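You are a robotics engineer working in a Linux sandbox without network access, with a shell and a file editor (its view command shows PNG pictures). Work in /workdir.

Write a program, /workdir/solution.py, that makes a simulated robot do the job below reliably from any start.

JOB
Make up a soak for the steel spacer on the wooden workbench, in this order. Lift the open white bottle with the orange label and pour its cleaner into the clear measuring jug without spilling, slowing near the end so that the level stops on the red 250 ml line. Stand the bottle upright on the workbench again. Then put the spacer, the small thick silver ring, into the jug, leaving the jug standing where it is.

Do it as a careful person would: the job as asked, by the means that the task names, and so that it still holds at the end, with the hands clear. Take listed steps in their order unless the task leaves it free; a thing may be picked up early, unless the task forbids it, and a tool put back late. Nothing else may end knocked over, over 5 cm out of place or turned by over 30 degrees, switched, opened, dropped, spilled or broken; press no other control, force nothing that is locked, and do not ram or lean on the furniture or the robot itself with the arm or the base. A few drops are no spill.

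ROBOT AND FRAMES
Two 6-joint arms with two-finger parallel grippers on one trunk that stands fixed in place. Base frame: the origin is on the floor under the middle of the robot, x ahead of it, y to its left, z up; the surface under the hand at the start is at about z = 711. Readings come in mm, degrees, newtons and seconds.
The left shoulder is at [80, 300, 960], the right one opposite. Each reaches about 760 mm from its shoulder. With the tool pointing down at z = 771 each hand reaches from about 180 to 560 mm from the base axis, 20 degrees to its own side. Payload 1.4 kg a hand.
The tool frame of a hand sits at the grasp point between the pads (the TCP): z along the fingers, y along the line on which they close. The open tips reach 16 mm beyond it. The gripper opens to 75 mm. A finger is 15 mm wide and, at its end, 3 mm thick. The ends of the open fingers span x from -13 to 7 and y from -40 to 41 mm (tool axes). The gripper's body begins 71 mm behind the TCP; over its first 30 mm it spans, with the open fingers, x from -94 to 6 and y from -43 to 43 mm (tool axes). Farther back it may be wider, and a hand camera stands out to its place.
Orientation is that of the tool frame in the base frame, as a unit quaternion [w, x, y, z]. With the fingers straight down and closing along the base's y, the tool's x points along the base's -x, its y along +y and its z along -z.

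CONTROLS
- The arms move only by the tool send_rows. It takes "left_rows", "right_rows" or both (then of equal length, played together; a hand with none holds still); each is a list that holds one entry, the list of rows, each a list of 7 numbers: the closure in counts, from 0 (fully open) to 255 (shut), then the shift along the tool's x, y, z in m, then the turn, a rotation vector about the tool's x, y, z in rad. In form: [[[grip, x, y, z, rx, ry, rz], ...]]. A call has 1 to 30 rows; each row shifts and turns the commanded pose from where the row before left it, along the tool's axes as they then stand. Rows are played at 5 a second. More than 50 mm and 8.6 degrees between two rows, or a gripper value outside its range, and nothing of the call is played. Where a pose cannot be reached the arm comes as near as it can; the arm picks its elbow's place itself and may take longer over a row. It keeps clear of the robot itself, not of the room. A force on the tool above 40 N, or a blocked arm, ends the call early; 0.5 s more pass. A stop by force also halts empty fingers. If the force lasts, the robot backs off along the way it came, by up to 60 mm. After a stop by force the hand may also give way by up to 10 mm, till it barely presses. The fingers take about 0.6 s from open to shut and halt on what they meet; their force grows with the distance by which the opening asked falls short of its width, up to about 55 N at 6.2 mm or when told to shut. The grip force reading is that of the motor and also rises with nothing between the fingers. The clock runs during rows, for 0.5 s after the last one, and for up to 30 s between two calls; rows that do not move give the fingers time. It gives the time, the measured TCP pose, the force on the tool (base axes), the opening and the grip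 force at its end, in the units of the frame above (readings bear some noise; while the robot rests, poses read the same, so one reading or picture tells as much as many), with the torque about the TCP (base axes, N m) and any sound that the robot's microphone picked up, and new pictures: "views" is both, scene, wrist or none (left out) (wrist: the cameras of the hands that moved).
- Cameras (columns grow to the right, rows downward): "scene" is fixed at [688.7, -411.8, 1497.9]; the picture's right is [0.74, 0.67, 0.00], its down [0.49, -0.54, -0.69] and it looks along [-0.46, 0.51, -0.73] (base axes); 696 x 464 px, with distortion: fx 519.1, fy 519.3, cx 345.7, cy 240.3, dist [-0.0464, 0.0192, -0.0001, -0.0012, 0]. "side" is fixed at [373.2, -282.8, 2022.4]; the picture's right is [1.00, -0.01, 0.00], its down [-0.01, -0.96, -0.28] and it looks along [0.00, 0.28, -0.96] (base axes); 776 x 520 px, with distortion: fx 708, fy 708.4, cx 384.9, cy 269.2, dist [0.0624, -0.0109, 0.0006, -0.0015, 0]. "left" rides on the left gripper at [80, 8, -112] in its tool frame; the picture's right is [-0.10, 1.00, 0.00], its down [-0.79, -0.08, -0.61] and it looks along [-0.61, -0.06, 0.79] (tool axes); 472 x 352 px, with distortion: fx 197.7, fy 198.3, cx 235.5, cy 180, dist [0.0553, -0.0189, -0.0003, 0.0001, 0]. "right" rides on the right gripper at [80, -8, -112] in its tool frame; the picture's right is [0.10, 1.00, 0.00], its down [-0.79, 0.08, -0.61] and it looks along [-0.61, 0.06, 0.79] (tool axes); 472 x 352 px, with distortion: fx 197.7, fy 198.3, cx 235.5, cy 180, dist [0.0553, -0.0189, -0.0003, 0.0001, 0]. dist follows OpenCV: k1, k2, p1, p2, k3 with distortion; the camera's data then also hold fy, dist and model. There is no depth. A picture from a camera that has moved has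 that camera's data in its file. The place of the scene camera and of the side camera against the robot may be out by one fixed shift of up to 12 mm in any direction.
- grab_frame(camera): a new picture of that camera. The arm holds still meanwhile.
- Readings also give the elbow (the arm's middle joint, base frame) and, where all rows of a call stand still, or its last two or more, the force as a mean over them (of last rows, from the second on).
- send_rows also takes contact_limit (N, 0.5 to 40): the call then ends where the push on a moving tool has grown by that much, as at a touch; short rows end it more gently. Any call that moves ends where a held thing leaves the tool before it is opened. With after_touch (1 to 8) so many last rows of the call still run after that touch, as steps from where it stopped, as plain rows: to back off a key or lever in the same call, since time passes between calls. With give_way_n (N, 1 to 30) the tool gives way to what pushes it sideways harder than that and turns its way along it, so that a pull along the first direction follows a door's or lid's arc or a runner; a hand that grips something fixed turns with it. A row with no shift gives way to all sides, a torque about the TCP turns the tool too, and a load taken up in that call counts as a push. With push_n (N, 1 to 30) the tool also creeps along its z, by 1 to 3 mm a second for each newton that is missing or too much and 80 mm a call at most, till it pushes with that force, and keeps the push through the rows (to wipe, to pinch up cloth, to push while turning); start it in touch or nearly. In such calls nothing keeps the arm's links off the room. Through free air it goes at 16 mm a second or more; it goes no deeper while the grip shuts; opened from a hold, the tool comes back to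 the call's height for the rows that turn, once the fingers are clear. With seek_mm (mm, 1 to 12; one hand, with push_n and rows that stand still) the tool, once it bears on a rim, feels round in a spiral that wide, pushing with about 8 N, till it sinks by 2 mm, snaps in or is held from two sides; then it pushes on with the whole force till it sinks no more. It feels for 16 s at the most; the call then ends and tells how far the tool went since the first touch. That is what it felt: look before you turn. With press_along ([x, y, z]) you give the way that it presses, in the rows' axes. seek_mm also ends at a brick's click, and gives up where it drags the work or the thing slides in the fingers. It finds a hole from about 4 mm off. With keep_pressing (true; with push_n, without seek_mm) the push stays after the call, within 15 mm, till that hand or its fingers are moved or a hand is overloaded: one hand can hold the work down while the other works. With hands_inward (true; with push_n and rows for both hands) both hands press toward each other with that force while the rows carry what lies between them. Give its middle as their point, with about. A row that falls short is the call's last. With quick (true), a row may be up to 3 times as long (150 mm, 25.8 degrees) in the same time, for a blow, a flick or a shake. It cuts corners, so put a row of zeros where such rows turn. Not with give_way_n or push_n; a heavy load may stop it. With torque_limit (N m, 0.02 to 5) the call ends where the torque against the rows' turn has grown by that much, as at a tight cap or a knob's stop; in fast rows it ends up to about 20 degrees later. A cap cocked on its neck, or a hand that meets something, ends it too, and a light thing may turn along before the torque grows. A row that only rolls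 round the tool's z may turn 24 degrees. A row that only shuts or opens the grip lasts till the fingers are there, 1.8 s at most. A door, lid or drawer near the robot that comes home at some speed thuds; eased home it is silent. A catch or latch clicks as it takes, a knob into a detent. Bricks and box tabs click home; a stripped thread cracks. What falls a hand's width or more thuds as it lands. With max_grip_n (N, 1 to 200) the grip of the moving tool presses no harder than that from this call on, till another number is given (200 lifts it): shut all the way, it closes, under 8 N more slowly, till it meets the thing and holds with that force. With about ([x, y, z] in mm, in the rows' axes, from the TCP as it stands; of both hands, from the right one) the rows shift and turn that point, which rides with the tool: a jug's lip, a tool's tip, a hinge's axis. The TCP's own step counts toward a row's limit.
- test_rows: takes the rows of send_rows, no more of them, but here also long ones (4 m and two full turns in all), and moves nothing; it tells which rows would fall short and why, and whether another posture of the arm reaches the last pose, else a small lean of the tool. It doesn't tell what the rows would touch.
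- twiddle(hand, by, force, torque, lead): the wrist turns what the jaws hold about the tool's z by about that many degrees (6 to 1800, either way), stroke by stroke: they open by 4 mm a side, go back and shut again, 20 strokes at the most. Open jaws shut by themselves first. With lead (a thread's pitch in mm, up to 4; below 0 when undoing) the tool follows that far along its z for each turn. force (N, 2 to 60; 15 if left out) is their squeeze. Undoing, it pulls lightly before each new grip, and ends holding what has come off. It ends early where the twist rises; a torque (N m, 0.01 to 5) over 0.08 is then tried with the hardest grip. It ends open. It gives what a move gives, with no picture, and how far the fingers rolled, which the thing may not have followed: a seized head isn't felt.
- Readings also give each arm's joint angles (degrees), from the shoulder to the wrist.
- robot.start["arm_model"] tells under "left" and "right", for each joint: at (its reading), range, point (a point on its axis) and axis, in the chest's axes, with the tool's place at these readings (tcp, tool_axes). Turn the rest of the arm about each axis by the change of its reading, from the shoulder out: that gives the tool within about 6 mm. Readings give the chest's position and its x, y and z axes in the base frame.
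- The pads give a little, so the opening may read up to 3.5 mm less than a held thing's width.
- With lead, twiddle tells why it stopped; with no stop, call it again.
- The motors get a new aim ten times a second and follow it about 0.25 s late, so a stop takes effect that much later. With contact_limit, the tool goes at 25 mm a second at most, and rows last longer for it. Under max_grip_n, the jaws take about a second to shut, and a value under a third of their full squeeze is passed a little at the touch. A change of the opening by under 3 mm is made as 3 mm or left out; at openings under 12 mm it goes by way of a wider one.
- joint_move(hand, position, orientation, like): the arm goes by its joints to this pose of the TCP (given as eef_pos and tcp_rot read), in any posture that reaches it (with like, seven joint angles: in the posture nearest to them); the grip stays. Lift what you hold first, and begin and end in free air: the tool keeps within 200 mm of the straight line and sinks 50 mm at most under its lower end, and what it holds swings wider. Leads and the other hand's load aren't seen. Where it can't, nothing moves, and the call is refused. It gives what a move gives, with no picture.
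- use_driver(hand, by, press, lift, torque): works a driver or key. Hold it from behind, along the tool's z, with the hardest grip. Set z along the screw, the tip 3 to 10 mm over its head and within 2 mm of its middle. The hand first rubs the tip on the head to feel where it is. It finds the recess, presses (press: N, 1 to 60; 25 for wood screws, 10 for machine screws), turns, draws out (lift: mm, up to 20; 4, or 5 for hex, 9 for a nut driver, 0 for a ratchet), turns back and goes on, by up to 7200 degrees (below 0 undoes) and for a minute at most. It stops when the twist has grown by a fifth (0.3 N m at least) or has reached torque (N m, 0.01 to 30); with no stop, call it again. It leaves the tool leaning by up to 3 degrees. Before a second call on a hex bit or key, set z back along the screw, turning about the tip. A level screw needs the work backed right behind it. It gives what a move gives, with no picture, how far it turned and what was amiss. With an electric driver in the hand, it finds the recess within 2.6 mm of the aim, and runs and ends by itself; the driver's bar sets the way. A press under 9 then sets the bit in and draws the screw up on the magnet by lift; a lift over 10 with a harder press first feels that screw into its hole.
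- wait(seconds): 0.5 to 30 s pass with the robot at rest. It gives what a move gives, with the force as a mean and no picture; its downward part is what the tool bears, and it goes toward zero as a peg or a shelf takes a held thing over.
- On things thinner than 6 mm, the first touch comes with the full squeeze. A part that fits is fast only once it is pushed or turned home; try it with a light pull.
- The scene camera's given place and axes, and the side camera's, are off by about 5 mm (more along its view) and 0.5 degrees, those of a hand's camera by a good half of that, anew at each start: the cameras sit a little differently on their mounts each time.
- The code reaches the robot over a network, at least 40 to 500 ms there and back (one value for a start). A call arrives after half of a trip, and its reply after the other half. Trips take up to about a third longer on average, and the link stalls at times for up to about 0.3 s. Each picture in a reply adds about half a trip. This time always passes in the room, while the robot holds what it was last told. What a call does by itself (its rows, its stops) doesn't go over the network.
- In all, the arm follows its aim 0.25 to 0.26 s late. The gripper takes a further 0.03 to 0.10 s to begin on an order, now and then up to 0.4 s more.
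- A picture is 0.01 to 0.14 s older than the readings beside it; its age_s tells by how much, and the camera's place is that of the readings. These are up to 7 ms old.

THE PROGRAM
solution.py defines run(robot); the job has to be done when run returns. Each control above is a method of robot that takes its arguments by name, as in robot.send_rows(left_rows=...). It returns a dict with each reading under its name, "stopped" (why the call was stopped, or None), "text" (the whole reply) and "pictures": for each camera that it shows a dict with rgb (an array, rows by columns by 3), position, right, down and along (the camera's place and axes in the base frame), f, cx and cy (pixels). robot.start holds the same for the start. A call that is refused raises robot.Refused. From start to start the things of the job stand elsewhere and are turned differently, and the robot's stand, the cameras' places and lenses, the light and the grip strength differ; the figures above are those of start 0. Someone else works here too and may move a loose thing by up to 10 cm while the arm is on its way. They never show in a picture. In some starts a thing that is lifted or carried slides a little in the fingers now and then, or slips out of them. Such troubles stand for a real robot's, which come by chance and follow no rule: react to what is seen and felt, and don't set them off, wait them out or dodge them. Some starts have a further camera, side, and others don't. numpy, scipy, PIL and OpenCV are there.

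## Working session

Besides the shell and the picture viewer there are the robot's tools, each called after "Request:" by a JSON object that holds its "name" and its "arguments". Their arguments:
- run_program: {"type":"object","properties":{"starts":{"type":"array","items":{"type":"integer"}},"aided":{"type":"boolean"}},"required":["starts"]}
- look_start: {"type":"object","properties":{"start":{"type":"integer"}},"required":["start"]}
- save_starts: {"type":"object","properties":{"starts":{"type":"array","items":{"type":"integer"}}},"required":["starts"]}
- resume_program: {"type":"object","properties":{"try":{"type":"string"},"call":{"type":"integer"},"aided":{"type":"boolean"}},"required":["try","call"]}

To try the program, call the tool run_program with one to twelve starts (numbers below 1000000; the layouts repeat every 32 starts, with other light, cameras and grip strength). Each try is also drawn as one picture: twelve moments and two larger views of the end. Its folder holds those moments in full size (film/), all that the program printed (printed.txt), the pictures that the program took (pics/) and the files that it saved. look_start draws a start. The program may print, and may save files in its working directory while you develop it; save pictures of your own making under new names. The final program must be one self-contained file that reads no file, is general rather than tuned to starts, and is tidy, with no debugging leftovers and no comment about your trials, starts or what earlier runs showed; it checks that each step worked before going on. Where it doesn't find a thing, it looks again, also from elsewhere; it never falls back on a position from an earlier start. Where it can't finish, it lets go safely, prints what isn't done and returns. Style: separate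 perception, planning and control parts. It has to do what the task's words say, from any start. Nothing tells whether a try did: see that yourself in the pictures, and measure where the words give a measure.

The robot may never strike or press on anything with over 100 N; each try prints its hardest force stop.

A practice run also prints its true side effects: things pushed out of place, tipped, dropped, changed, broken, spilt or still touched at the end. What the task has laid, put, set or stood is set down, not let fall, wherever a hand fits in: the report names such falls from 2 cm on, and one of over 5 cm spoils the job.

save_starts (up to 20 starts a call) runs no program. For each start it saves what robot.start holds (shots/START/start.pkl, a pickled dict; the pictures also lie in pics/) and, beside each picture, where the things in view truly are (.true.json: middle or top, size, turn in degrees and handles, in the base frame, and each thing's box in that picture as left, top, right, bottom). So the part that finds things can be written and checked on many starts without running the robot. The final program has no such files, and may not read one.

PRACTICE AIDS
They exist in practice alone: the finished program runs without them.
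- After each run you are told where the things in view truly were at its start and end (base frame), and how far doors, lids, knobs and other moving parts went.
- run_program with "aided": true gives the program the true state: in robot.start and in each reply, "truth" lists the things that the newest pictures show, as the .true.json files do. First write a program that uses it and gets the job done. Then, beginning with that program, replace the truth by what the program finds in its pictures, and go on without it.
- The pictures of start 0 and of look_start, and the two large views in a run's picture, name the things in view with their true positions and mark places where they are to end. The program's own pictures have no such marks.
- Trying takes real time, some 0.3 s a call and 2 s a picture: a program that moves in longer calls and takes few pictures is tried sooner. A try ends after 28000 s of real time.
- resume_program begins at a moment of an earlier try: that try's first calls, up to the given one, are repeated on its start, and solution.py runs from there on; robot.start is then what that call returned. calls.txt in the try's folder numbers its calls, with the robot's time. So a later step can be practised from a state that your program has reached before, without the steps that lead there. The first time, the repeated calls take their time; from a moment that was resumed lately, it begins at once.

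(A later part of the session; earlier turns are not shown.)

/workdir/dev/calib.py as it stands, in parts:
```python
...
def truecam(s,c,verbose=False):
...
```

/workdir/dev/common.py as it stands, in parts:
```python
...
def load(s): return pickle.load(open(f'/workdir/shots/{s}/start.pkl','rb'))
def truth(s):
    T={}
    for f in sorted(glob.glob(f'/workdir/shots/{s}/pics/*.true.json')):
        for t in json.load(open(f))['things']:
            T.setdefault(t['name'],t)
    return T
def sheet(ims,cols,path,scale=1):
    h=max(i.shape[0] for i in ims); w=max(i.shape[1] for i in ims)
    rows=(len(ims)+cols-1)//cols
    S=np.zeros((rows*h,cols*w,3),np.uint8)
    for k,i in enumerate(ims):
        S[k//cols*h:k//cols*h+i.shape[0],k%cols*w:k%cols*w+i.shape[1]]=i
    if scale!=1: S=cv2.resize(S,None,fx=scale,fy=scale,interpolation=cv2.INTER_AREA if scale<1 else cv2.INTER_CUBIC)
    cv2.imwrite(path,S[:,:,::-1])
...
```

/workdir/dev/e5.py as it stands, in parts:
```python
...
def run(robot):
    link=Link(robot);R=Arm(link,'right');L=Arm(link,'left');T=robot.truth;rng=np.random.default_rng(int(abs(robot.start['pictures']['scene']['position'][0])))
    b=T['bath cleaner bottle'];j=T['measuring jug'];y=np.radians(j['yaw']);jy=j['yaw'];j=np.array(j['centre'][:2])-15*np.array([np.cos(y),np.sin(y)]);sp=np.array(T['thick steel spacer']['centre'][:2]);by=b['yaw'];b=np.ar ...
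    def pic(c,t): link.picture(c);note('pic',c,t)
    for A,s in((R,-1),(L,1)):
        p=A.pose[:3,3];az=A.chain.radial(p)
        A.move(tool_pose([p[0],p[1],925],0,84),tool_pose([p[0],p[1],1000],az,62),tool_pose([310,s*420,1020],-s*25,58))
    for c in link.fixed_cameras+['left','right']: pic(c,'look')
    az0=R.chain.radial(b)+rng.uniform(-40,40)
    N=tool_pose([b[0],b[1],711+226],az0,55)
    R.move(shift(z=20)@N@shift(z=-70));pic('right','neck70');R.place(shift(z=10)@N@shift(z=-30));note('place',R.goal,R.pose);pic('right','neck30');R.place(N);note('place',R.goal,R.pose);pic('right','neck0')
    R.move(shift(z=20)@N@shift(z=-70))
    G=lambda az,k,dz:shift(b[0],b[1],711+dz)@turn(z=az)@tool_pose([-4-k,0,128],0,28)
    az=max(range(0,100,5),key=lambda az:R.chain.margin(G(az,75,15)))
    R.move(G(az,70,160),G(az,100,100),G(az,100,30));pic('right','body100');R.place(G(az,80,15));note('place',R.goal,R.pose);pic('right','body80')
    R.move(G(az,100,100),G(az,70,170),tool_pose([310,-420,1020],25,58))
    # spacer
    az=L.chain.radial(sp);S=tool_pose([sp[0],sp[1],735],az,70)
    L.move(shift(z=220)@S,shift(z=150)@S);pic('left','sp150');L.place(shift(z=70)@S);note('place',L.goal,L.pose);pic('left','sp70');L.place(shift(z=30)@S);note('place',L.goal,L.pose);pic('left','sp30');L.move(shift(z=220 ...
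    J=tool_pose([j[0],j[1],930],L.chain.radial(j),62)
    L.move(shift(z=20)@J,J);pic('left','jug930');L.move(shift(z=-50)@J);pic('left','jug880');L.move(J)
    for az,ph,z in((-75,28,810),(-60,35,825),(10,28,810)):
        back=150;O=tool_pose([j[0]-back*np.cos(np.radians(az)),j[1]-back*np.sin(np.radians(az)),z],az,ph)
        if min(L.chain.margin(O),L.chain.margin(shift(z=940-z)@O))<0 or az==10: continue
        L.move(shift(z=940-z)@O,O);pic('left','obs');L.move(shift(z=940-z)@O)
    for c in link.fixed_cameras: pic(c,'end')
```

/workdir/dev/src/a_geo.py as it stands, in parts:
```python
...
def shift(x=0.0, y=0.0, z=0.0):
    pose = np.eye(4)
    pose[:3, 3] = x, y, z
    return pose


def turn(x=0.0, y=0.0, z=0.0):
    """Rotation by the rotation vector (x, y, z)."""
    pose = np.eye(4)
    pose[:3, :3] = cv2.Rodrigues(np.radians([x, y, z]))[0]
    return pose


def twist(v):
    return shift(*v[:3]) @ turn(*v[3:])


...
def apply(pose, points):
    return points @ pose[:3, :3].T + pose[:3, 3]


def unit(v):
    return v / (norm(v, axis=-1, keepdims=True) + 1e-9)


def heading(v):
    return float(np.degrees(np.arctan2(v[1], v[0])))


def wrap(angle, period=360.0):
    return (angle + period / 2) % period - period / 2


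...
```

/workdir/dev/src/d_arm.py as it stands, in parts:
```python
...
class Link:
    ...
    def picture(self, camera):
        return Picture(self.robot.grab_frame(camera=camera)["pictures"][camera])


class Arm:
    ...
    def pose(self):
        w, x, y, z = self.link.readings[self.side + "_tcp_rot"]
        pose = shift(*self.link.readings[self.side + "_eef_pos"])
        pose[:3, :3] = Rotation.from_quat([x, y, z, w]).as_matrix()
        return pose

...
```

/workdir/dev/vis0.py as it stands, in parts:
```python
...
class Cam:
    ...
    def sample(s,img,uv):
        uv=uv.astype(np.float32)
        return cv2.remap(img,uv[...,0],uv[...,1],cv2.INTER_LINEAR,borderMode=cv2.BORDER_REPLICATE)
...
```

View /workdir/v/a.png

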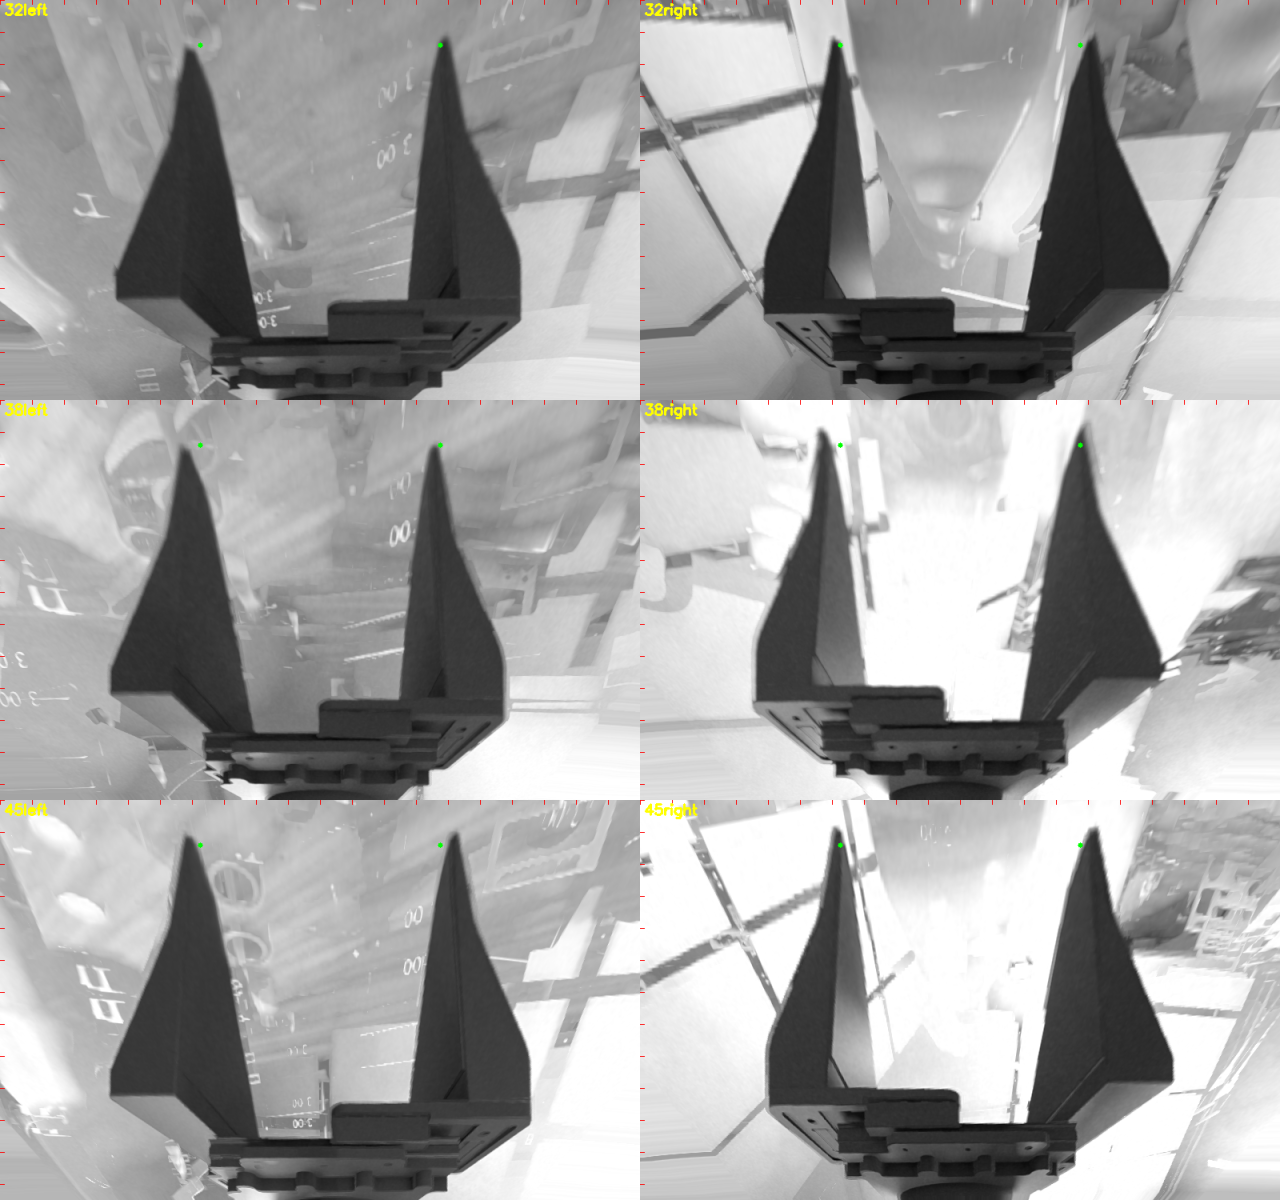

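```bash
cd /workdir/dev; cat > t4.py <<'EOF'
from common import *;from vis0 import Cam,ap,inv;from kin import pose
np.set_printoptions(precision=1,suppress=True,linewidth=200)
ys=np.arange(-100,100,.25);zs=np.arange(30,-95,-.25);Y,Z=np.meshgrid(ys,zs);ims=[]
for c in('left','right'):
    E=[];tips=[];rail=[]
    for s in range(52):
        r=load(s);cam=Cam(r['pictures'][c]);m=cam.sample(cam.rgb.max(2),cam.px(ap(inv(cam.pose)@pose(r,c),np.stack([3+0*Y,Y,Z],-1)))).astype(float)
        lo=np.median(m[(abs(abs(Y)-46)<3)&(abs(Z+35)<10)]);hi=np.median(m[(abs(Y)<20)&(Z>-30)]);dark=m<(lo+hi)/2
        row=[]
        for z in(12,5,-5,-10,-20,-30,-45,-55):
            i=np.argmin(abs(zs-z))
            for sg in(-1,1):
                js=np.nonzero(dark[i]&(abs(ys-sg*40)<(7 if z>-8 else 5)))[0]
                if not len(js): row+=[np.nan]*2;continue
                a=b=js[len(js)//2]
                while a>0 and dark[i,a-1]:a-=1
                while b<799 and dark[i,b+1]:b+=1
                row+=[ys[a],ys[b]]
        E.append(row)
        for sg in(-1,1):
            w=dark&(abs(Y-sg*39)<7)&(Z>-5);tips.append(Z[w].max() if w.any() else np.nan)
        rail.append([zs[np.argmax(dark[:,np.argmin(abs(ys-y))]&(zs<-45))] for y in(-12,12)])
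    print(c,'tips',np.nanmedian(tips),'rail',np.median(rail,0));print(np.c_[(12,5,-5,-10,-20,-30,-45,-55),np.nanmedian(E,0).reshape(-1,4)])
EOF
python t4.py
```

```text
left tips 20.375 rail [-50.6 -50.4]
[[ 12.  -43.5 -36.8  37.   43.2]
 [  5.  -44.6 -34.4  35.2  44.2]
 [ -5.  -46.5 -31.8  33.6  46.2]
 [-10.  -48.  -30.8  33.   47.8]
 [-20.  -52.1 -28.6  31.8  52.1]
 [-30.  -56.5 -26.8  30.5  56.4]
 [-45.  -66.4 -24.   28.8  62.2]
 [-55.  -68.6 -22.1  27.6  64. ]]
right tips 19.5 rail [-60.4 -65.1]
[[ 12.  -42.1 -37.1  36.2  43.8]
 [  5.  -43.4 -35.5  33.9  45.1]
 [ -5.  -45.4 -34.   31.5  47.4]
 [-10.  -46.8 -33.2  30.5  49.2]
 [-20.  -50.6 -31.9  28.6  53.2]
 [-30.  -55.  -30.8  26.8  57.5]
 [-45.  -62.  -28.9  24.   63.5]
 [-55.  -63.  -27.5  22.2  66.8]]
```

```bash
cd /workdir/dev; cat > src/b_see.py <<'EOF'

# ======================================================================================
# Perception
# ======================================================================================

BENCH = 711.0
RED, GREEN, BLUE, WARM, GREY, WHITE, ORANGE, CLEAR = range(8)


def ramp(value, low, high):
    return np.clip((value - low) / (high - low), 0, 1)


def level_off(value, half):
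    value = np.maximum(value, 0)
    return value / (value + half)


def colour_step(a, b):
    return norm(a[..., :3] - b[..., :3], axis=-1)


def light_step(a, b):
    return (a[..., GREEN] - b[..., GREEN]) / (a[..., GREEN] + b[..., GREEN] + 0.3)


def blueness(a):
    return a[..., BLUE] - a[..., RED]


# Each kind of edge: its contrast from the inner and outer colour, and how well these colours suit it.
EDGE_KINDS = {
    "white": (lambda i, o: level_off(colour_step(i, o), 0.12),
              lambda i, o: np.maximum(i[..., WHITE], i[..., ORANGE] * (1 - o[..., WHITE]))),
    "label": (lambda i, o: level_off(i[..., WARM] - o[..., WARM], 0.2), lambda i, o: o[..., WHITE]),
    "hole": (lambda i, o: level_off(light_step(o, i), 0.08), lambda i, o: i[..., GREY] * o[..., GREY]),
    "grey": (lambda i, o: level_off(colour_step(i, o), 0.12), lambda i, o: i[..., GREY]),
    "steel": (lambda i, o: level_off(colour_step(i, o), 0.12),
              lambda i, o: ramp(o[..., WARM] - i[..., WARM], 0.0, 0.25) * (1 - o[..., GREY])),
    "glass": (lambda i, o: level_off(o[..., WARM] - i[..., WARM], 0.04),
              lambda i, o: (1 - i[..., GREY]) * (1 - o[..., ORANGE])),
    "dark": (lambda i, o: level_off(o[..., GREEN] - i[..., GREEN], 0.15), lambda i, o: ramp(light_step(o, i), 0.1, 0.3)),
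    "liquid": (lambda i, o: level_off(blueness(i) - blueness(o), 0.15), lambda i, o: ramp(blueness(i), -0.05, 0.05)),
}


class Picture:
    """A camera picture with its lens model and colour maps that are balanced on the bench's wood."""
    WOOD = np.array([1.0, 0.73, 0.44])

    def __init__(self, data):
        u, _, vt = np.linalg.svd(np.stack([data["right"], data["down"], data["along"]], 1))
        self.pose = shift(*data["position"])
        self.pose[:3, :3] = u @ vt
        self.focal = np.array([data["f"], data.get("fy", data["f"])])
        self.centre = np.array([data["cx"], data["cy"]])
        self.distortion = np.array(data.get("dist", np.zeros(5)))
        self.rgb = np.asarray(data["rgb"])
        self.size = np.array(self.rgb.shape[1::-1])
        self.maps = self._colour_maps()

    def _colour_maps(self):
        rgb = cv2.GaussianBlur(self.rgb.astype(np.float32), (0, 0), 0.6)
        sample = rgb[::4, ::4].reshape(-1, 3) + 1
        logs = np.log(sample)
        warm, tint = logs[:, 0] - logs[:, 2], logs[:, 0] - logs[:, 1]
        wood = sample[(warm > 0.5) & (warm < 1.25) & (tint > 0.2 * warm) & (tint < 0.55 * warm) & (sample[:, 0] > 60)]
        rgb *= self.WOOD / (np.median(wood, 0) if len(wood) > 100 else 180 * self.WOOD)
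        warm = np.log((rgb[..., RED] + 0.06) / (rgb[..., BLUE] + 0.06))
        grey = ramp(abs(warm - 0.08), 0.36, 0.2)
        white = grey * ramp(rgb[..., GREEN], 0.25, 0.45)
        clear = np.pad(np.ones(np.array(warm.shape) - 4, np.float32), 2)
        return np.dstack([rgb, warm, grey, white, ramp(warm, 0.95, 1.2), clear]).astype(np.float32)

    def project(self, points):
        """Pixels of points that are given in the camera's frame."""
        depth = np.maximum(points[..., 2], 5)
        x, y = np.clip(points[..., 0] / depth, -2, 2), np.clip(points[..., 1] / depth, -2, 2)
        k1, k2, p1, p2, k3 = self.distortion
        r = np.minimum(x * x + y * y, 2.6)
        gain = 1 + r * (k1 + r * (k2 + r * k3))
        return np.stack([x * gain + 2 * p1 * x * y + p2 * (r + 2 * x * x),
                         y * gain + 2 * p2 * x * y + p1 * (r + 2 * y * y)], -1) * self.focal + self.centre

    def nearest(self, pixels):
        column, row = np.moveaxis(np.clip(pixels + 0.5, 0, self.size - 1).astype(np.int32), -1, 0)
        return self.maps[row, column]

    def between(self, pixels):
        pixels = pixels.astype(np.float32)
        return np.dstack([cv2.remap(part, pixels, None, cv2.INTER_LINEAR, borderMode=cv2.BORDER_REPLICATE)
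                          for part in self.parts])

    @property
    def parts(self):
        return [np.ascontiguousarray(self.maps[..., :4]), np.ascontiguousarray(self.maps[..., 4:])]

    def hide(self, points, margin=2):
        """Mark the outline of these points (base frame) as covered by the robot."""
        corners = cv2.convexHull(self.project(apply(inv(self.pose), points)).round().astype(np.int32))
        covered = cv2.fillConvexPoly(np.zeros(self.maps.shape[:2], np.uint8), corners, 1)
        self.maps[cv2.polylines(covered, [corners], True, 1, 2 * margin) > 0, CLEAR] = 0

    def outline(self, edges, seen):
        """Pixels and outward normals of edges whose frame lies at `seen` in the camera's frame."""
        points = apply(seen, edges.points)
        pixels = self.project(points)
        along = unit(self.project(points + 0.2 * edges.tangents @ seen[:3, :3].T) - pixels)
        normals = along[:, ::-1] * [1, -1]
        outward = self.project(points + 0.2 * edges.outward @ seen[:3, :3].T) - pixels
        return pixels, normals * np.sign((normals * outward).sum(-1, keepdims=True))

    def find_edges(self, edges, seen, reach):
        """Search along each normal; gives the found pixels, normals, strengths and which are in view."""
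        pixels, normals = self.outline(edges, seen)
        steps = np.arange(-reach - 2.5, reach + 2.6, 0.5)
        colours = self.between(pixels[:, None] + normals[:, None] * steps[:, None])
        steps = steps[5:-5]
        contrast, suits = np.zeros((2, len(pixels), len(steps)))
        for kind, rows in edges.kinds():
            c = colours[rows]
            contrast[rows] = EDGE_KINDS[kind][0](c[:, 3:-7], c[:, 7:-3])
            suits[rows] = EDGE_KINDS[kind][1](c[:, :-10], c[:, 10:])
        clear = (colours[:, :-10, CLEAR] > 0.9) & (colours[:, 10:, CLEAR] > 0.9)
        left, middle, right = contrast[:, :-2], contrast[:, 1:-1], contrast[:, 2:]
        strength = middle * (suits * clear)[:, 1:-1] * (middle >= left) * (middle >= right)
        best = np.arange(len(pixels)), (strength * np.exp(-(steps[1:-1] / reach) ** 2)).argmax(1)
        fine = 0.25 * (left - right)[best] / np.minimum((left - 2 * middle + right)[best], -1e-6)
        found = pixels + normals * (steps[1:-1][best[1]] + np.clip(fine, -0.25, 0.25))[:, None]
        return found, normals, strength[best], clear[:, len(steps) // 2]


class Edges:
    """Points on a thing's visible edges, each with a tangent, an outward direction and a kind."""

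    def __init__(self, *parts):
        self.points, self.tangents, self.outward = (
            np.concatenate([np.broadcast_to(part[i], part[0].shape) for part in parts]).astype(float) for i in range(3))
        self.kind = np.concatenate([np.broadcast_to(part[3], len(part[0])) for part in parts])

    def kinds(self):
        return [(kind, self.kind == kind) for kind in np.unique(self.kind)]


class Loft:
    """An upright body, given by the half axes a and b of its rounded sections at heights z."""

    def __init__(self, z, a, b=None, squareness=2.0):
        self.z, self.a, self.b = np.array(z, float), a, a if b is None else b
        self.squareness = np.broadcast_to(squareness, len(z))

    def section(self, z):
        return [np.interp(z, self.z, values) for values in (self.a, self.b, self.squareness)]

    def surface(self, z, angle):
        z, angle = np.broadcast_arrays(z, np.radians(angle))
        a, b, power = self.section(z)
        cos, sin = np.cos(angle), np.sin(angle)
        radius = (abs(cos) ** power + abs(sin) ** power) ** (-1 / power)
        return np.stack([a * radius * cos, b * radius * sin, z], -1)

    def directions(self, z, angle):
        """Unit vectors round the body, up along it and out of it."""
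        around = unit(self.surface(z, angle + 1) - self.surface(z, angle - 1))
        up = unit(self.surface(z + 1, angle) - self.surface(z - 1, angle))
        return around, up, unit(np.cross(around, up))

    def covers(self, points, eye):
        """Whether the line of sight through each point passes through the body."""
        span = max(self.z[-1], 2 * max(self.a))
        line = points[:, None] + unit(points - eye)[:, None] * (span * np.linspace(-1, 1, 41) ** 3)[:, None]
        a, b, power = self.section(line[..., 2])
        inside = abs(line[..., 0] / a) ** power + abs(line[..., 1] / b) ** power < 1
        return (inside & (line[..., 2] > self.z[0]) & (line[..., 2] < self.z[-1])).any(1)

    def flanks(self, eye, kind, step):
        """Where the side turns away from the eye."""
        z, angle = np.meshgrid(np.arange(self.z[0] + step / 2, self.z[-1], step), np.linspace(0, 360, 49), indexing="ij")
        facing = ((self.surface(z, angle) - eye) * self.directions(z, angle)[2]).sum(-1)
        grid, crossings = np.stack([z, angle], -1), []
        for a, b in ((np.s_[:, :-1], np.s_[:, 1:]), (np.s_[:-1], np.s_[1:])):
            change = facing[a] * facing[b] < 0
            share = facing[a][change] / (facing[a] - facing[b])[change]
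            crossings.append(grid[a][change] + share[:, None] * (grid[b] - grid[a])[change])
        z, angle = np.concatenate(crossings).T
        points, out = self.surface(z, angle), self.directions(z, angle)[2]
        free = ~self.covers(points + 1.5 * out, eye)
        return points[free], unit(np.cross(out, points - eye))[free], out[free], kind

    def ring(self, eye, z, kind, count, inner_kind=None):
        """A section's edge: of `kind` where it is the outline, else of `inner_kind` or left out."""
        angle = np.arange(count) * 360 / count
        points, around = self.surface(z, angle), self.directions(z, angle)[0]
        out = unit(np.cross(around, points - eye))
        middle = [0, 0, self.z.mean() if inner_kind is None else z]
        out *= np.sign((out * (points - middle)).sum(-1, keepdims=True))
        kinds = np.where(self.covers(points + 1.5 * out, eye), inner_kind or "", kind)
        keep = kinds != ""
        return points[keep], around[keep], out[keep], kinds[keep]


class Bottle(Loft):
    """The bottle: x is its long axis and its front label faces -y."""
    TOP = 233.5
    LABELS = ((-90, 58.4, 22.5, 145), (90, 51.6, 24, 127))

    def __init__(self):
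        super().__init__([0, 3, 8, 20, 154, 164, 174, 184, 194, 204, 214, 222, 228, self.TOP],
                         [46.5, 48.5, 50, 50, 50, 48.3, 43.6, 37.6, 31.6, 25.4, 19.3, 16.8, 16.5, 16.5],
                         [27.5, 29.8, 31, 31, 31, 30.2, 27.5, 24, 22.9, 22.3, 19, 16.9, 16.5, 16.5],
                         [2.55] * 6 + [2.5, 2.42, 2.32, 2.23, 2.13, 2.06, 2, 2])

    def edges(self, eye, detail=1.0):
        parts = [self.flanks(eye, "white", 4 / detail), self.ring(eye, 0, "white", int(36 * detail))]
        if eye[2] > self.TOP + 10:
            parts.append(self.ring(eye, self.TOP, "grey", int(36 * detail), "hole"))
        else:
            parts.append(self.ring(eye, self.TOP, "white", int(36 * detail)))
        across, upward = np.linspace(-0.9, 0.9, int(12 * detail)), np.linspace(0.03, 0.97, int(20 * detail))
        for middle, half, low, high in self.LABELS:
            for sign in (-1, 1):
                for z, angle, level in ((high if sign > 0 else low, middle + half * across, True),
                                        (low + (high - low) * upward, middle + half * sign, False)):
                    points = self.surface(z, angle)
                    around, up, out = self.directions(z, angle)
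                    shown = (out * unit(eye - points)).sum(-1) > 0.35
                    tangent, outward = (around, up) if level else (up, around)
                    parts.append((points[shown], tangent[shown], sign * outward[shown], "label"))
        return Edges(*parts)


class Jug(Loft):
    """The jug without its handle, which lies along +x."""
    TOP = 145.0
    HANDLE_REACH = 101.0

    def __init__(self):
        super().__init__([0, self.TOP], [50.5, 59.5])

    def edges(self, eye, detail=1.0):
        return Edges(self.flanks(eye, "glass", 5 / detail), self.ring(eye, self.TOP, "glass", int(60 * detail)),
                     self.ring(eye, 1, "glass", int(60 * detail), "glass"))


class Spacer(Loft):
    TOP = 18.0
    BORE = Loft([0, TOP], [6.5, 6.5])

    def __init__(self):
        super().__init__([0, self.TOP], [17, 17])

    def edges(self, eye, detail=1.0):
        return Edges(self.flanks(eye, "steel", 4 / detail), self.ring(eye, self.TOP, "steel", int(36 * detail)),
                     self.ring(eye, 0, "steel", int(24 * detail)),
                     self.BORE.ring(eye, self.TOP, "hole", int(20 * detail), "hole"))


class Fingers:
    """The fingers' outline as their own camera sees it, in the plane x = 3 of the tool frame."""
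    Z = [19.0, 12, 5, -5, -10, -20, -30, -45, -65]
    OUTER = [3.8, 5.6, 6.8, 8.9, 10.5, 14.5, 18.9, 25.3, 29]
    INNER = [1.5, -0.7, -2.7, -4.8, -5.6, -7.2, -8.8, -11.1, -15]

    def __init__(self, opening):
        self.half = opening / 2

    def side(self, widths, z, sign):
        return np.stack([3 + 0 * z, sign * (self.half + np.interp(-z, -np.array(self.Z), widths)), z], -1)

    def edges(self, eye, detail=1.0):
        parts = []
        for sign in (-1, 1):
            for widths, z, out in ((self.OUTER, np.arange(14, -42, -2.0), 1), (self.INNER, np.arange(14, 3, -2.0), -1)):
                tangents = self.side(widths, z + 1, sign) - self.side(widths, z - 1, sign)
                parts.append((self.side(widths, z, sign), tangents, [0, out * sign, 0], "dark"))
            parts.append((np.tile([3, sign * (self.half + 2.6), 19.5], (4, 1)), [0, 1, 0], [0, 0, 1], "dark"))
        return Edges(*parts)

    def blocks(self):
        z = np.array(self.Z)
        fingers = [np.r_[self.side(self.OUTER, z, sign), self.side(self.INNER, z, sign) - [0, 2 * sign, 0]]
                   for sign in (-1, 1)]
        return fingers + [np.array([[3, y, z] for y in (-70, 70) for z in (-58, -110)])]


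BOTTLE, JUG, SPACER = Bottle(), Jug(), Spacer()


def fit(pictures, shape, seen_at, sigma, reaches, start=None):
    """Fit the parameters of seen_at(x, picture), the shape's pose in each camera's frame, to the pictures.

    sigma is each parameter's prior spread about zero. Gives the parameters and the share of the edges found.
    """
    sigma = np.array(sigma, float)
    x = np.zeros(len(sigma)) if start is None else np.array(start, float)
    for reach in reaches:
        edges = [shape.edges(inv(seen_at(x, p))[:3, 3]) for p in pictures]
        hits = [p.find_edges(e, seen_at(x, p), reach) for p, e in zip(pictures, edges)]
        found, normals, strength, in_view = (np.concatenate(part) for part in zip(*hits))

        def misses(x):
            pixels = np.concatenate([p.project(apply(seen_at(x, p), e.points)) for p, e in zip(pictures, edges)])
            return ((pixels - found) * normals).sum(-1)

        spread = max(0.3 * reach, 0.7)
        miss = misses(x)
        slopes = np.stack([(misses(x + 0.01 * step) - miss) / 0.01 for step in np.eye(len(x))], 1)
        change = np.zeros(len(x))
        for _ in range(5):
            weights = strength / (1 + ((miss + slopes @ change) / spread) ** 2) ** 2 / spread ** 2
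            change = -np.linalg.solve(slopes.T @ (slopes * weights[:, None]) + np.diag(sigma ** -2),
                                      slopes.T @ (weights * miss) + x / sigma ** 2)
        x = x + change
    return x, float((strength * (abs(misses(x)) < 1.2)).sum() / max(in_view.sum(), 0.5 * len(in_view), 1))


def match(picture, edges, pixels, normals, gap):
    """How well the picture shows the edges at each of several sets of pixels."""
    inner, outer = picture.nearest(pixels - gap * normals), picture.nearest(pixels + gap * normals)
    score = np.zeros(pixels.shape[:-1])
    for kind, rows in edges.kinds():
        i, o = inner[:, rows], outer[:, rows]
        score[:, rows] = EDGE_KINDS[kind][0](i, o) * EDGE_KINDS[kind][1](i, o)
    return (score * inner[..., CLEAR] * outer[..., CLEAR]).mean(1)


class BenchSearch:
    """Scores a shape at every place of the bench that the arms can reach."""
    CORNER, STEP, CELL, CELLS = np.array([250.0, -480.0]), 5.0, 16, (5, 12)

    @classmethod
    def scores(cls, picture, shape, yaws):
        """The best score at each place, and the yaw that gives it."""
        score, yaw_at = np.zeros((2, cls.CELLS[0] * cls.CELL, cls.CELLS[1] * cls.CELL))
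        offsets = cls.STEP * (np.indices((cls.CELL, cls.CELL)).reshape(2, -1).T - cls.CELL // 2)
        for cell in np.ndindex(cls.CELLS):
            middle = shift(*cls.CORNER + cls.STEP * (cls.CELL * np.array(cell) + cls.CELL // 2), BENCH)
            part = tuple(slice(i * cls.CELL, (i + 1) * cls.CELL) for i in cell)
            for yaw in yaws:
                seen = inv(picture.pose) @ middle @ turn(z=yaw)
                if seen[2, 3] < 100:
                    continue
                edges = shape.edges(inv(seen)[:3, 3], 0.45)
                normals = picture.outline(edges, seen)[1]
                pixels = picture.project(apply(seen, edges.points) + (offsets @ picture.pose[:2, :3])[:, None])
                gap = max(1.8, 3.5 * picture.focal[0] / seen[2, 3])
                here = match(picture, edges, pixels, normals, gap).reshape(cls.CELL, cls.CELL)
                yaw_at[part][here > score[part]] = yaw
                score[part] = np.maximum(score[part], here)
        return score, yaw_at
EOF
cat > data.py <<'EOF'
from common import *
import sys
def mod(*parts):
    g={};exec(compile('\n'.join(open(f'/workdir/dev/src/{p}.py').read() for p in parts),'core','exec'),g);return g
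np.set_printoptions(precision=1,suppress=True,linewidth=220)
def poses(T):
    from kin import mk,rz
    b=T['bath cleaner bottle'];j=T['measuring jug'];y=np.radians(j['yaw']);s=T['thick steel spacer']
    return dict(bottle=mk([*b['centre'][:2],711],rz(b['yaw'])),jug=mk([j['centre'][0]-15*np.cos(y),j['centre'][1]-15*np.sin(y),711],rz(j['yaw'])),spacer=mk([*s['centre'][:2],711],np.eye(3)))
COL=dict(white=(0,255,0),label=(0,255,255),hole=(255,0,255),grey=(0,0,255),steel=(0,255,0),glass=(0,255,0),dark=(0,255,0),liquid=(255,255,0),surface=(255,0,0))
def draw(p,shape,seen,scale=3,size=(360,360),flip=False,im=None):
    if im is None: im=cv2.resize(p.rgb,None,fx=scale,fy=scale,interpolation=cv2.INTER_CUBIC)
    e=shape.edges(np.linalg.inv(seen)[:3,3]);u,n=p.outline(e,seen);u=(u+.5)*scale-.5
    for a,k in zip(u,e.kind): cv2.circle(im,(int(round(a[0]*8)),int(round(a[1]*8))),7,COL.get(k,(255,255,255)),-1,shift=3)
    if size: im=cv2.getRectSubPix(im,size,tuple(map(float,np.clip((u.min(0)+u.max(0))/2,0,[im.shape[1],im.shape[0]]))))
    return im[::-1,::-1].copy() if flip else im
EOF
cat > t5.py <<'EOF'
from data import *;globals().update(mod('a_geo','b_see'));import time
out={}
for s in range(int(sys.argv[1]),int(sys.argv[2])):
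    r=load(s);P=poses(truth(s));o=f'{s}'
    for c in('side','scene'):
        p=Picture(r['pictures'][c])
        for name,sh,yaws in(('bottle',BOTTLE,range(0,180,30)),('jug',JUG,[0]),('spacer',SPACER,[0])):
            t=time.time();S,Y=BenchSearch.scores(p,sh,yaws);t=time.time()-t
            xy=BenchSearch.CORNER+5*np.moveaxis(np.indices(S.shape),0,-1);d=norm(xy-P[name][:2,3],axis=-1)
            a,b=S[d<35].max(),S[d>45].max();o+=f' | {name[0]} {a:.2f} {b:.2f}{"*" if b>a*.9 else " "}';out[s,c,name]=S
    print(o,round(t,2),flush=True)
pickle.dump(out,open(f'/tmp/sc{sys.argv[1]}.pkl','wb'))
EOF
export OMP_NUM_THREADS=1 OPENBLAS_NUM_THREADS=1; time (python t5.py 0 16 > /tmp/a & python t5.py 16 32 >/tmp/b; wait); cat /tmp/a /tmp/b
```

```text
0 | b 0.27 0.43* | j 0.51 0.50* | s 0.51 0.58* | b 0.32 0.37* | j 0.50 0.34  | s 0.65 0.67* 0.16
1 | b 0.38 0.33  | j 0.58 0.28  | s 0.60 0.57* | b 0.34 0.26  | j 0.39 0.24  | s 0.53 0.65* 0.16
2 | b 0.21 0.45* | j 0.49 0.44  | s 0.56 0.62* | b 0.16 0.28* | j 0.36 0.34* | s 0.46 0.54* 0.16
3 | b 0.25 0.38* | j 0.60 0.32  | s 0.56 0.53* | b 0.21 0.24* | j 0.42 0.33  | s 0.66 0.67* 0.16
4 | b 0.30 0.42* | j 0.52 0.30  | s 0.64 0.58* | b 0.20 0.22* | j 0.45 0.27  | s 0.61 0.67* 0.16
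5 | b 0.38 0.46* | j 0.39 0.41* | s 0.60 0.60* | b 0.24 0.38* | j 0.24 0.27* | s 0.74 0.34  0.16
6 | b 0.36 0.41* | j 0.47 0.30  | s 0.60 0.57* | b 0.29 0.29* | j 0.49 0.36  | s 0.55 0.56* 0.15
7 | b 0.50 0.50* | j 0.59 0.32  | s 0.61 0.53  | b 0.32 0.25  | j 0.33 0.22  | s 0.40 0.55* 0.16
8 | b 0.27 0.53* | j 0.58 0.33  | s 0.59 0.57* | b 0.38 0.49* | j 0.48 0.31  | s 0.75 0.54  0.16
9 | b 0.50 0.43  | j 0.49 0.33  | s 0.52 0.55* | b 0.20 0.21* | j 0.43 0.28  | s 0.46 0.62* 0.16
10 | b 0.31 0.31* | j 0.48 0.34  | s 0.66 0.32  | b 0.33 0.25  | j 0.42 0.41* | s 0.63 0.35  0.2
11 | b 0.40 0.35  | j 0.53 0.29  | s 0.55 0.56* | b 0.19 0.21* | j 0.40 0.25  | s 0.39 0.63* 0.17
12 | b 0.46 0.44* | j 0.60 0.33  | s 0.67 0.41  | b 0.22 0.22* | j 0.42 0.26  | s 0.55 0.62* 0.16
13 | b 0.25 0.26* | j 0.42 0.31  | s 0.64 0.59* | b 0.26 0.24* | j 0.38 0.30  | s 0.34 0.71* 0.16
14 | b 0.29 0.48* | j 0.47 0.43* | s 0.58 0.51  | b 0.28 0.25* | j 0.43 0.25  | s 0.36 0.69* 0.29
15 | b 0.45 0.37  | j 0.54 0.30  | s 0.63 0.62* | b 0.38 0.30  | j 0.39 0.26  | s 0.49 0.51* 0.23
16 | b 0.41 0.43* | j 0.58 0.37  | s 0.67 0.57  | b 0.38 0.35* | j 0.22 0.30* | s 0.59 0.47  0.15
17 | b 0.49 0.47* | j 0.52 0.30  | s 0.55 0.53* | b 0.20 0.22* | j 0.38 0.27  | s 0.55 0.62* 0.16
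18 | b 0.36 0.48* | j 0.53 0.41  | s 0.65 0.35  | b 0.26 0.35* | j 0.41 0.34  | s 0.68 0.34  0.16
19 | b 0.47 0.46* | j 0.51 0.38  | s 0.57 0.43  | b 0.32 0.39* | j 0.40 0.34  | s 0.58 0.56* 0.24
20 | b 0.34 0.28  | j 0.63 0.47  | s 0.60 0.57* | b 0.29 0.21  | j 0.46 0.40  | s 0.49 0.70* 0.18
21 | b 0.37 0.49* | j 0.57 0.33  | s 0.60 0.53  | b 0.35 0.32* | j 0.43 0.29  | s 0.60 0.56* 0.15
22 | b 0.56 0.42  | j 0.42 0.32  | s 0.70 0.56  | b 0.47 0.45* | j 0.09 0.16* | s 0.39 0.38* 0.23
23 | b 0.46 0.51* | j 0.60 0.33  | s 0.62 0.52  | b 0.26 0.42* | j 0.52 0.30  | s 0.52 0.48* 0.15
24 | b 0.39 0.53* | j 0.58 0.30  | s 0.56 0.35  | b 0.36 0.24  | j 0.41 0.28  | s 0.72 0.36  0.2
25 | b 0.35 0.51* | j 0.61 0.35  | s 0.67 0.54  | b 0.33 0.27  | j 0.37 0.29  | s 0.47 0.63* 0.17
26 | b 0.38 0.39* | j 0.45 0.36  | s 0.51 0.52* | b 0.25 0.32* | j 0.39 0.29  | s 0.62 0.57* 0.21
27 | b 0.30 0.41* | j 0.60 0.39  | s 0.61 0.59* | b 0.11 0.23* | j 0.44 0.31  | s 0.60 0.56* 0.21
28 | b 0.29 0.47* | j 0.48 0.34  | s 0.67 0.56  | b 0.36 0.35* | j 0.44 0.29  | s 0.58 0.69* 0.16
29 | b 0.39 0.29  | j 0.63 0.32  | s 0.64 0.59* | b 0.24 0.21  | j 0.42 0.31  | s 0.49 0.65* 0.17
30 | b 0.48 0.32  | j 0.46 0.27  | s 0.51 0.39  | b 0.21 0.21* | j 0.40 0.29  | s 0.47 0.62* 0.32
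31 | b 0.34 0.52* | j 0.61 0.46  | s 0.79 0.40  | b 0.45 0.34  | j 0.41 0.37  | s 0.85 0.63  0.31
real	1m56.155s
user	3m45.259s
sys	0m0.309s
```

```bash
cd /workdir/dev; cat > t6.py <<'EOF'
from data import *;globals().update(mod('a_geo','b_see'));import time
ims=[]
for s,c in((2,'side'),(3,'side'),(13,'side'),(0,'side'),(2,'scene'),(4,'scene'),(9,'scene'),(11,'scene'),(27,'scene'),(30,'scene'),(17,'scene'),(12,'scene')):
    r=load(s);P=poses(truth(s));p=Picture(r['pictures'][c])
    f=lambda x,p:inv(p.pose)@shift(x[0],x[1],x[3])@P['bottle']@turn(z=x[2])
    x,q=max((fit([p],BOTTLE,f,[15,15,10,5],[6,4,3,2],[a,b,0,0]) for a in(-8,8) for b in(-8,8)),key=lambda r:r[1])
    ims.append(tag(draw(p,BOTTLE,f(x,p),2.2,(300,340)),f'{s} {q:.2f}'));print(s,x,q)
    p.rgb=(np.dstack([p.maps[...,ORANGE],p.maps[...,WHITE],p.maps[...,GREY]])*255).astype(np.uint8);ims.append(draw(p,BOTTLE,f(x,p),2.2,(300,340)))
sheet(ims,6,'../v/a.png')
EOF
python t6.py
```

```text
2 [ 4.6 -2.   0.3 -0.5] 0.2809278528994315
3 [-8.   1.5 -0.2  0.5] 0.29623617389596324
13 [ 3.7 -1.7  0.2  1.7] 0.46895867418341075
0 [-3.3 -8.4  0.6 -1.7] 0.32624573033636883
2 [ 1.9 -0.2 -1.8  0.1] 0.13263657978745227
4 [ -9.5 -12.1   0.8   3.4] 0.18672807082955062
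9 [-11.  -14.9   0.7   1.8] 0.17537257462220693
11 [ 4.7 -7.5  0.9 -6.5] 0.228468771622626
27 [-6.4 -1.8 -9.  -0.9] 0.08209929165334992
30 [-6.7 -0.6 -1.  -0.7] 0.19941830387790435
17 [ -2.7  -3.5 -10.4   1.7] 0.16864969884836178
12 [-3.7 -9.9  1.8  5.7] 0.1948521965321704
```

View /workdir/v/a.png

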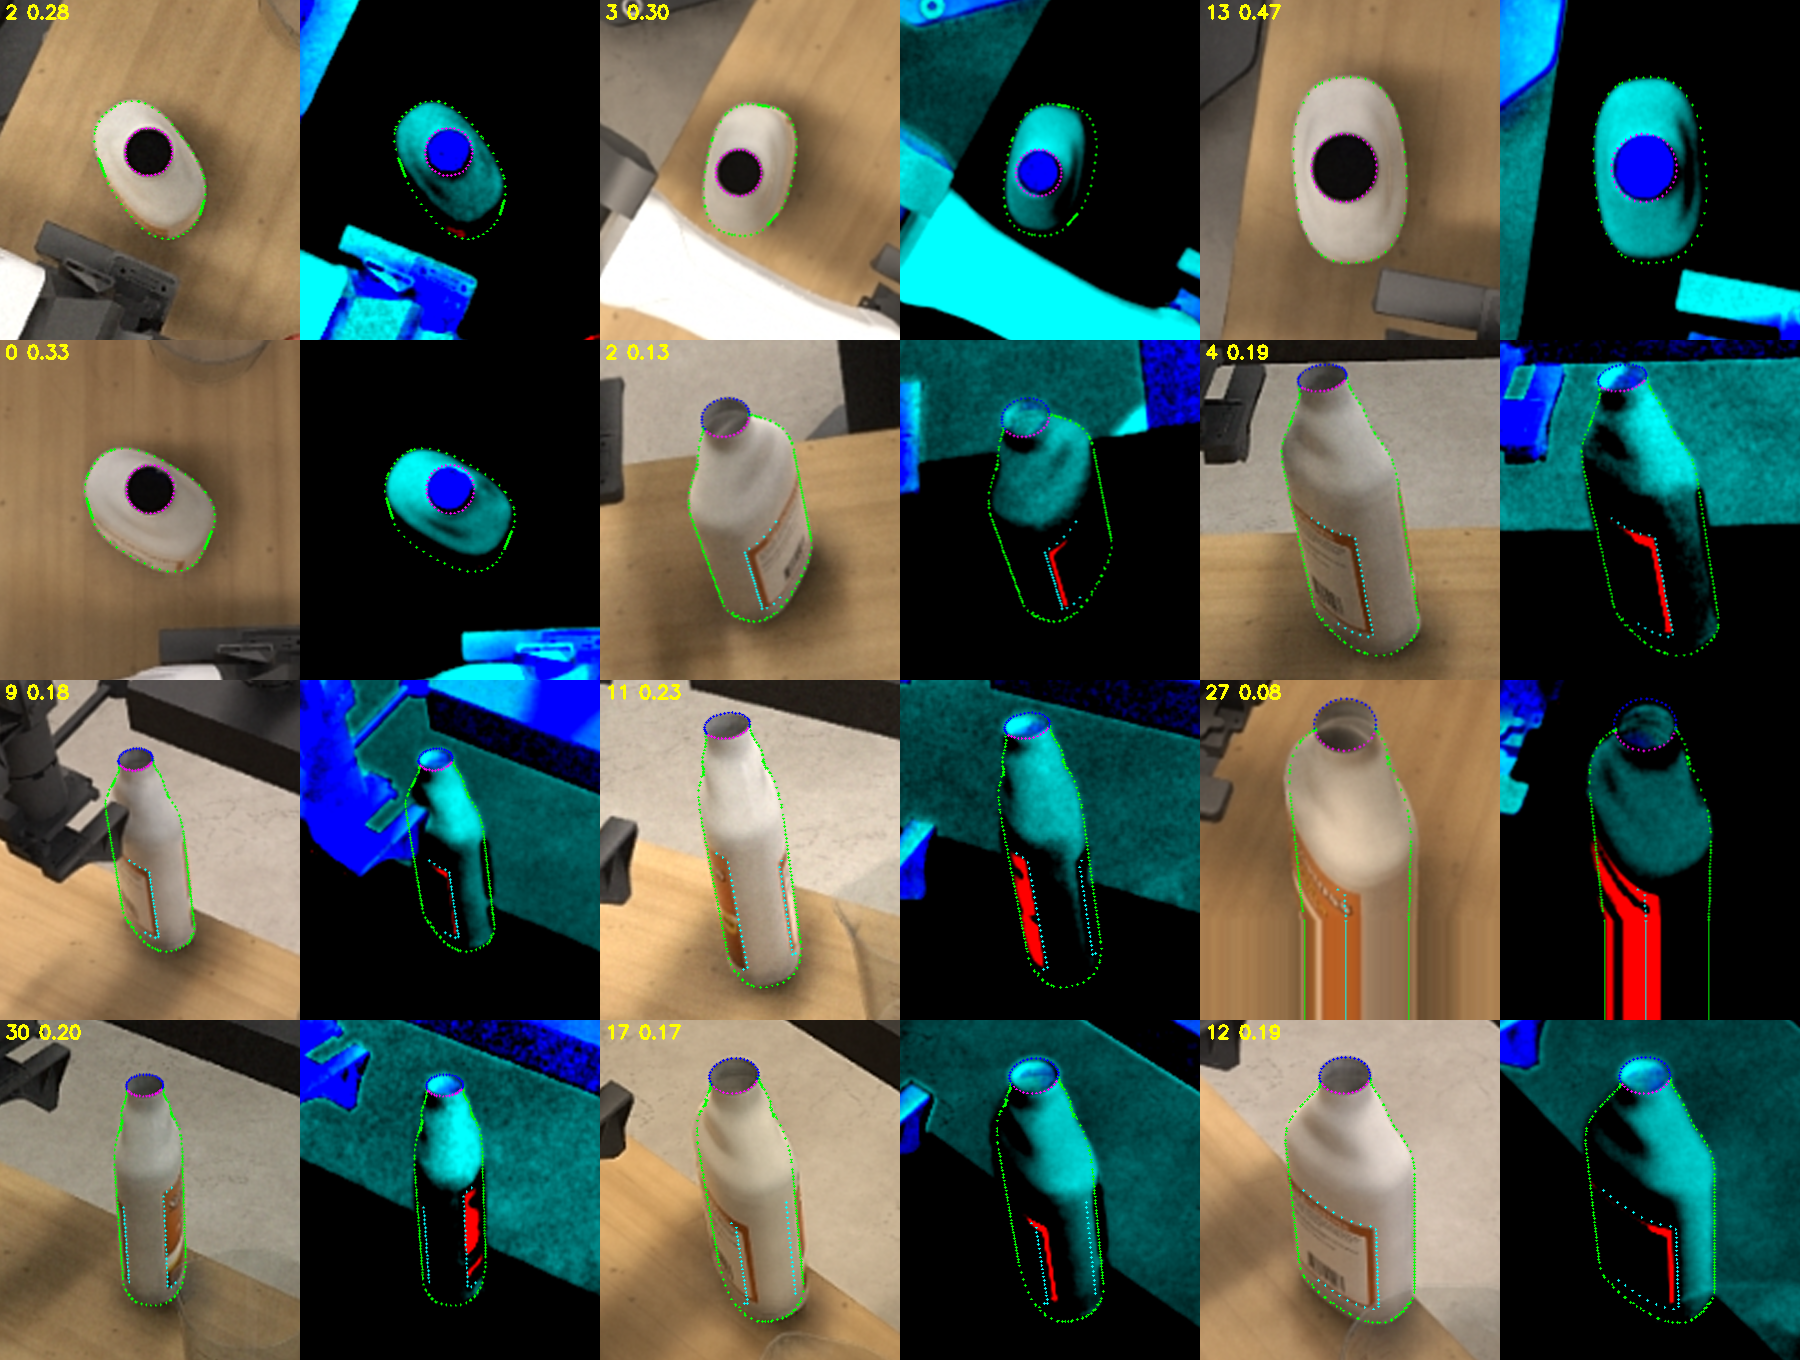

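```bash
cd /workdir/dev; cat > t7.py <<'EOF'
from data import *;globals().update(mod('a_geo','b_see'));import time
from calib import truecam
S={}
def add(k,p,seen,pts):
    c=p.nearest(p.project(apply(seen,pts)));c=c[c[:,CLEAR]>0]
    if len(c): c=np.median(c,0);S.setdefault(k,[]).append([c[WARM],np.log((c[0]+.06)/(c[1]+.06)),c[1]])
for s in range(52):
  r=load(s);P=poses(truth(s))
  for c in('side','scene'):
    p=Picture(r['pictures'][c]);cam,x,k,e=truecam(s,c)
    if k<2: continue
    W=inv(p.pose@twist(x));seen=W@P['bottle'];eye=inv(seen)[:3,3];a=heading(eye)
    add('shoulder',p,seen,BOTTLE.surface(178,a+np.arange(-30,30,5)));add('mouth'+c,p,seen,np.array([[0,0,233.]]))
    if c=='scene':
        end=0 if abs(a)<90 else 180
        if abs(wrap(a-end))<55:
            for z in(12,60,130): add(f'end{z}',p,seen,BOTTLE.surface(z,end+np.arange(-10,10,2)))
        if abs(wrap(a+90))<55: add('label',p,seen,BOTTLE.surface(np.arange(30,140,3),-90))
    t=np.arange(0,360,20)
    seen=W@P['spacer'];a=heading(inv(seen)[:3,3]);add('sptop'+c,p,seen,SPACER.surface(18,t)*[.7,.7,1]);add('sphole'+c,p,seen,np.array([[0,0,18.]]))
    if c=='scene': add('spside',p,seen,SPACER.surface(9,a+np.arange(-50,50,5)))
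    add('wood',p,seen,SPACER.surface(0,t)*2);seen=W@P['jug'];add('jugfloor'+c,p,seen,JUG.surface(3,t)*[.6,.6,1]);add('byjug',p,seen,JUG.surface(0,t)*[1.9,1.9,1])
    add('floor',p,W,np.array([[200,y,0.] for y in range(-900,900,50)]))
np.set_printoptions(precision=2)
for k,v in S.items(): q=np.percentile(v,[4,25,50,75,96],0);print(k.ljust(14),'warm',q[:,0],'tint',q[:,1],'G',q[:,2])
EOF
python t7.py
```

```text
shoulder       warm [0.25 0.29 0.31 0.34 0.39] tint [0.09 0.12 0.13 0.14 0.16] G [0.7  0.85 0.95 1.08 1.19]
mouthside      warm [0.06 0.13 0.2  0.25 0.29] tint [0.01 0.07 0.1  0.12 0.17] G [0.05 0.06 0.08 0.09 0.59]
sptopside      warm [0.2  0.23 0.24 0.26 0.3 ] tint [0.07 0.09 0.1  0.11 0.12] G [0.82 0.89 0.95 1.02 1.17]
spholeside     warm [0.44 0.52 0.57 0.61 0.67] tint [0.18 0.22 0.24 0.26 0.28] G [0.16 0.22 0.26 0.28 0.31]
wood           warm [0.67 0.72 0.74 0.76 0.78] tint [0.26 0.28 0.29 0.3  0.31] G [0.65 0.69 0.71 0.73 0.8 ]
jugfloorside   warm [0.59 0.61 0.62 0.64 0.66] tint [0.23 0.25 0.25 0.26 0.27] G [0.65 0.67 0.69 0.71 0.76]
byjug          warm [0.55 0.72 0.74 0.75 0.78] tint [0.18 0.28 0.29 0.3  0.31] G [0.67 0.71 0.72 0.76 0.85]
floor          warm [0.28 0.31 0.69 0.73 0.76] tint [0.11 0.13 0.25 0.29 0.32] G [0.37 0.68 0.72 0.75 0.87]
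mouthscene     warm [0.19 0.26 0.28 0.3  0.34] tint [0.06 0.1  0.11 0.12 0.15] G [0.3  0.33 0.4  0.47 0.55]
label          warm [0.9  1.31 1.44 1.49 1.53] tint [0.48 0.51 0.57 0.59 0.6 ] G [0.31 0.35 0.38 0.45 0.49]
sptopscene     warm [0.14 0.26 0.3  0.33 0.35] tint [0.05 0.1  0.12 0.14 0.15] G [0.78 0.93 1.08 1.19 1.43]
spholescene    warm [0.2  0.42 0.51 0.59 0.65] tint [0.09 0.18 0.23 0.25 0.27] G [0.08 0.12 0.14 0.19 0.25]
spside         warm [0.49 0.63 0.71 0.76 0.85] tint [0.2  0.26 0.29 0.32 0.35] G [0.16 0.2  0.24 0.28 0.36]
jugfloorscene  warm [0.27 0.58 0.6  0.62 0.66] tint [0.1  0.23 0.24 0.25 0.26] G [0.56 0.59 0.6  0.63 0.68]
end12          warm [0.26 0.42 0.48 0.5  0.66] tint [0.11 0.17 0.2  0.22 0.27] G [0.42 0.45 0.48 0.52 0.66]
end60          warm [0.26 0.36 0.41 0.49 0.63] tint [0.1  0.16 0.17 0.22 0.27] G [0.51 0.61 0.7  0.79 0.92]
end130         warm [0.31 0.33 0.39 0.45 0.57] tint [0.13 0.15 0.17 0.2  0.25] G [0.53 0.61 0.71 0.81 0.9 ]
```

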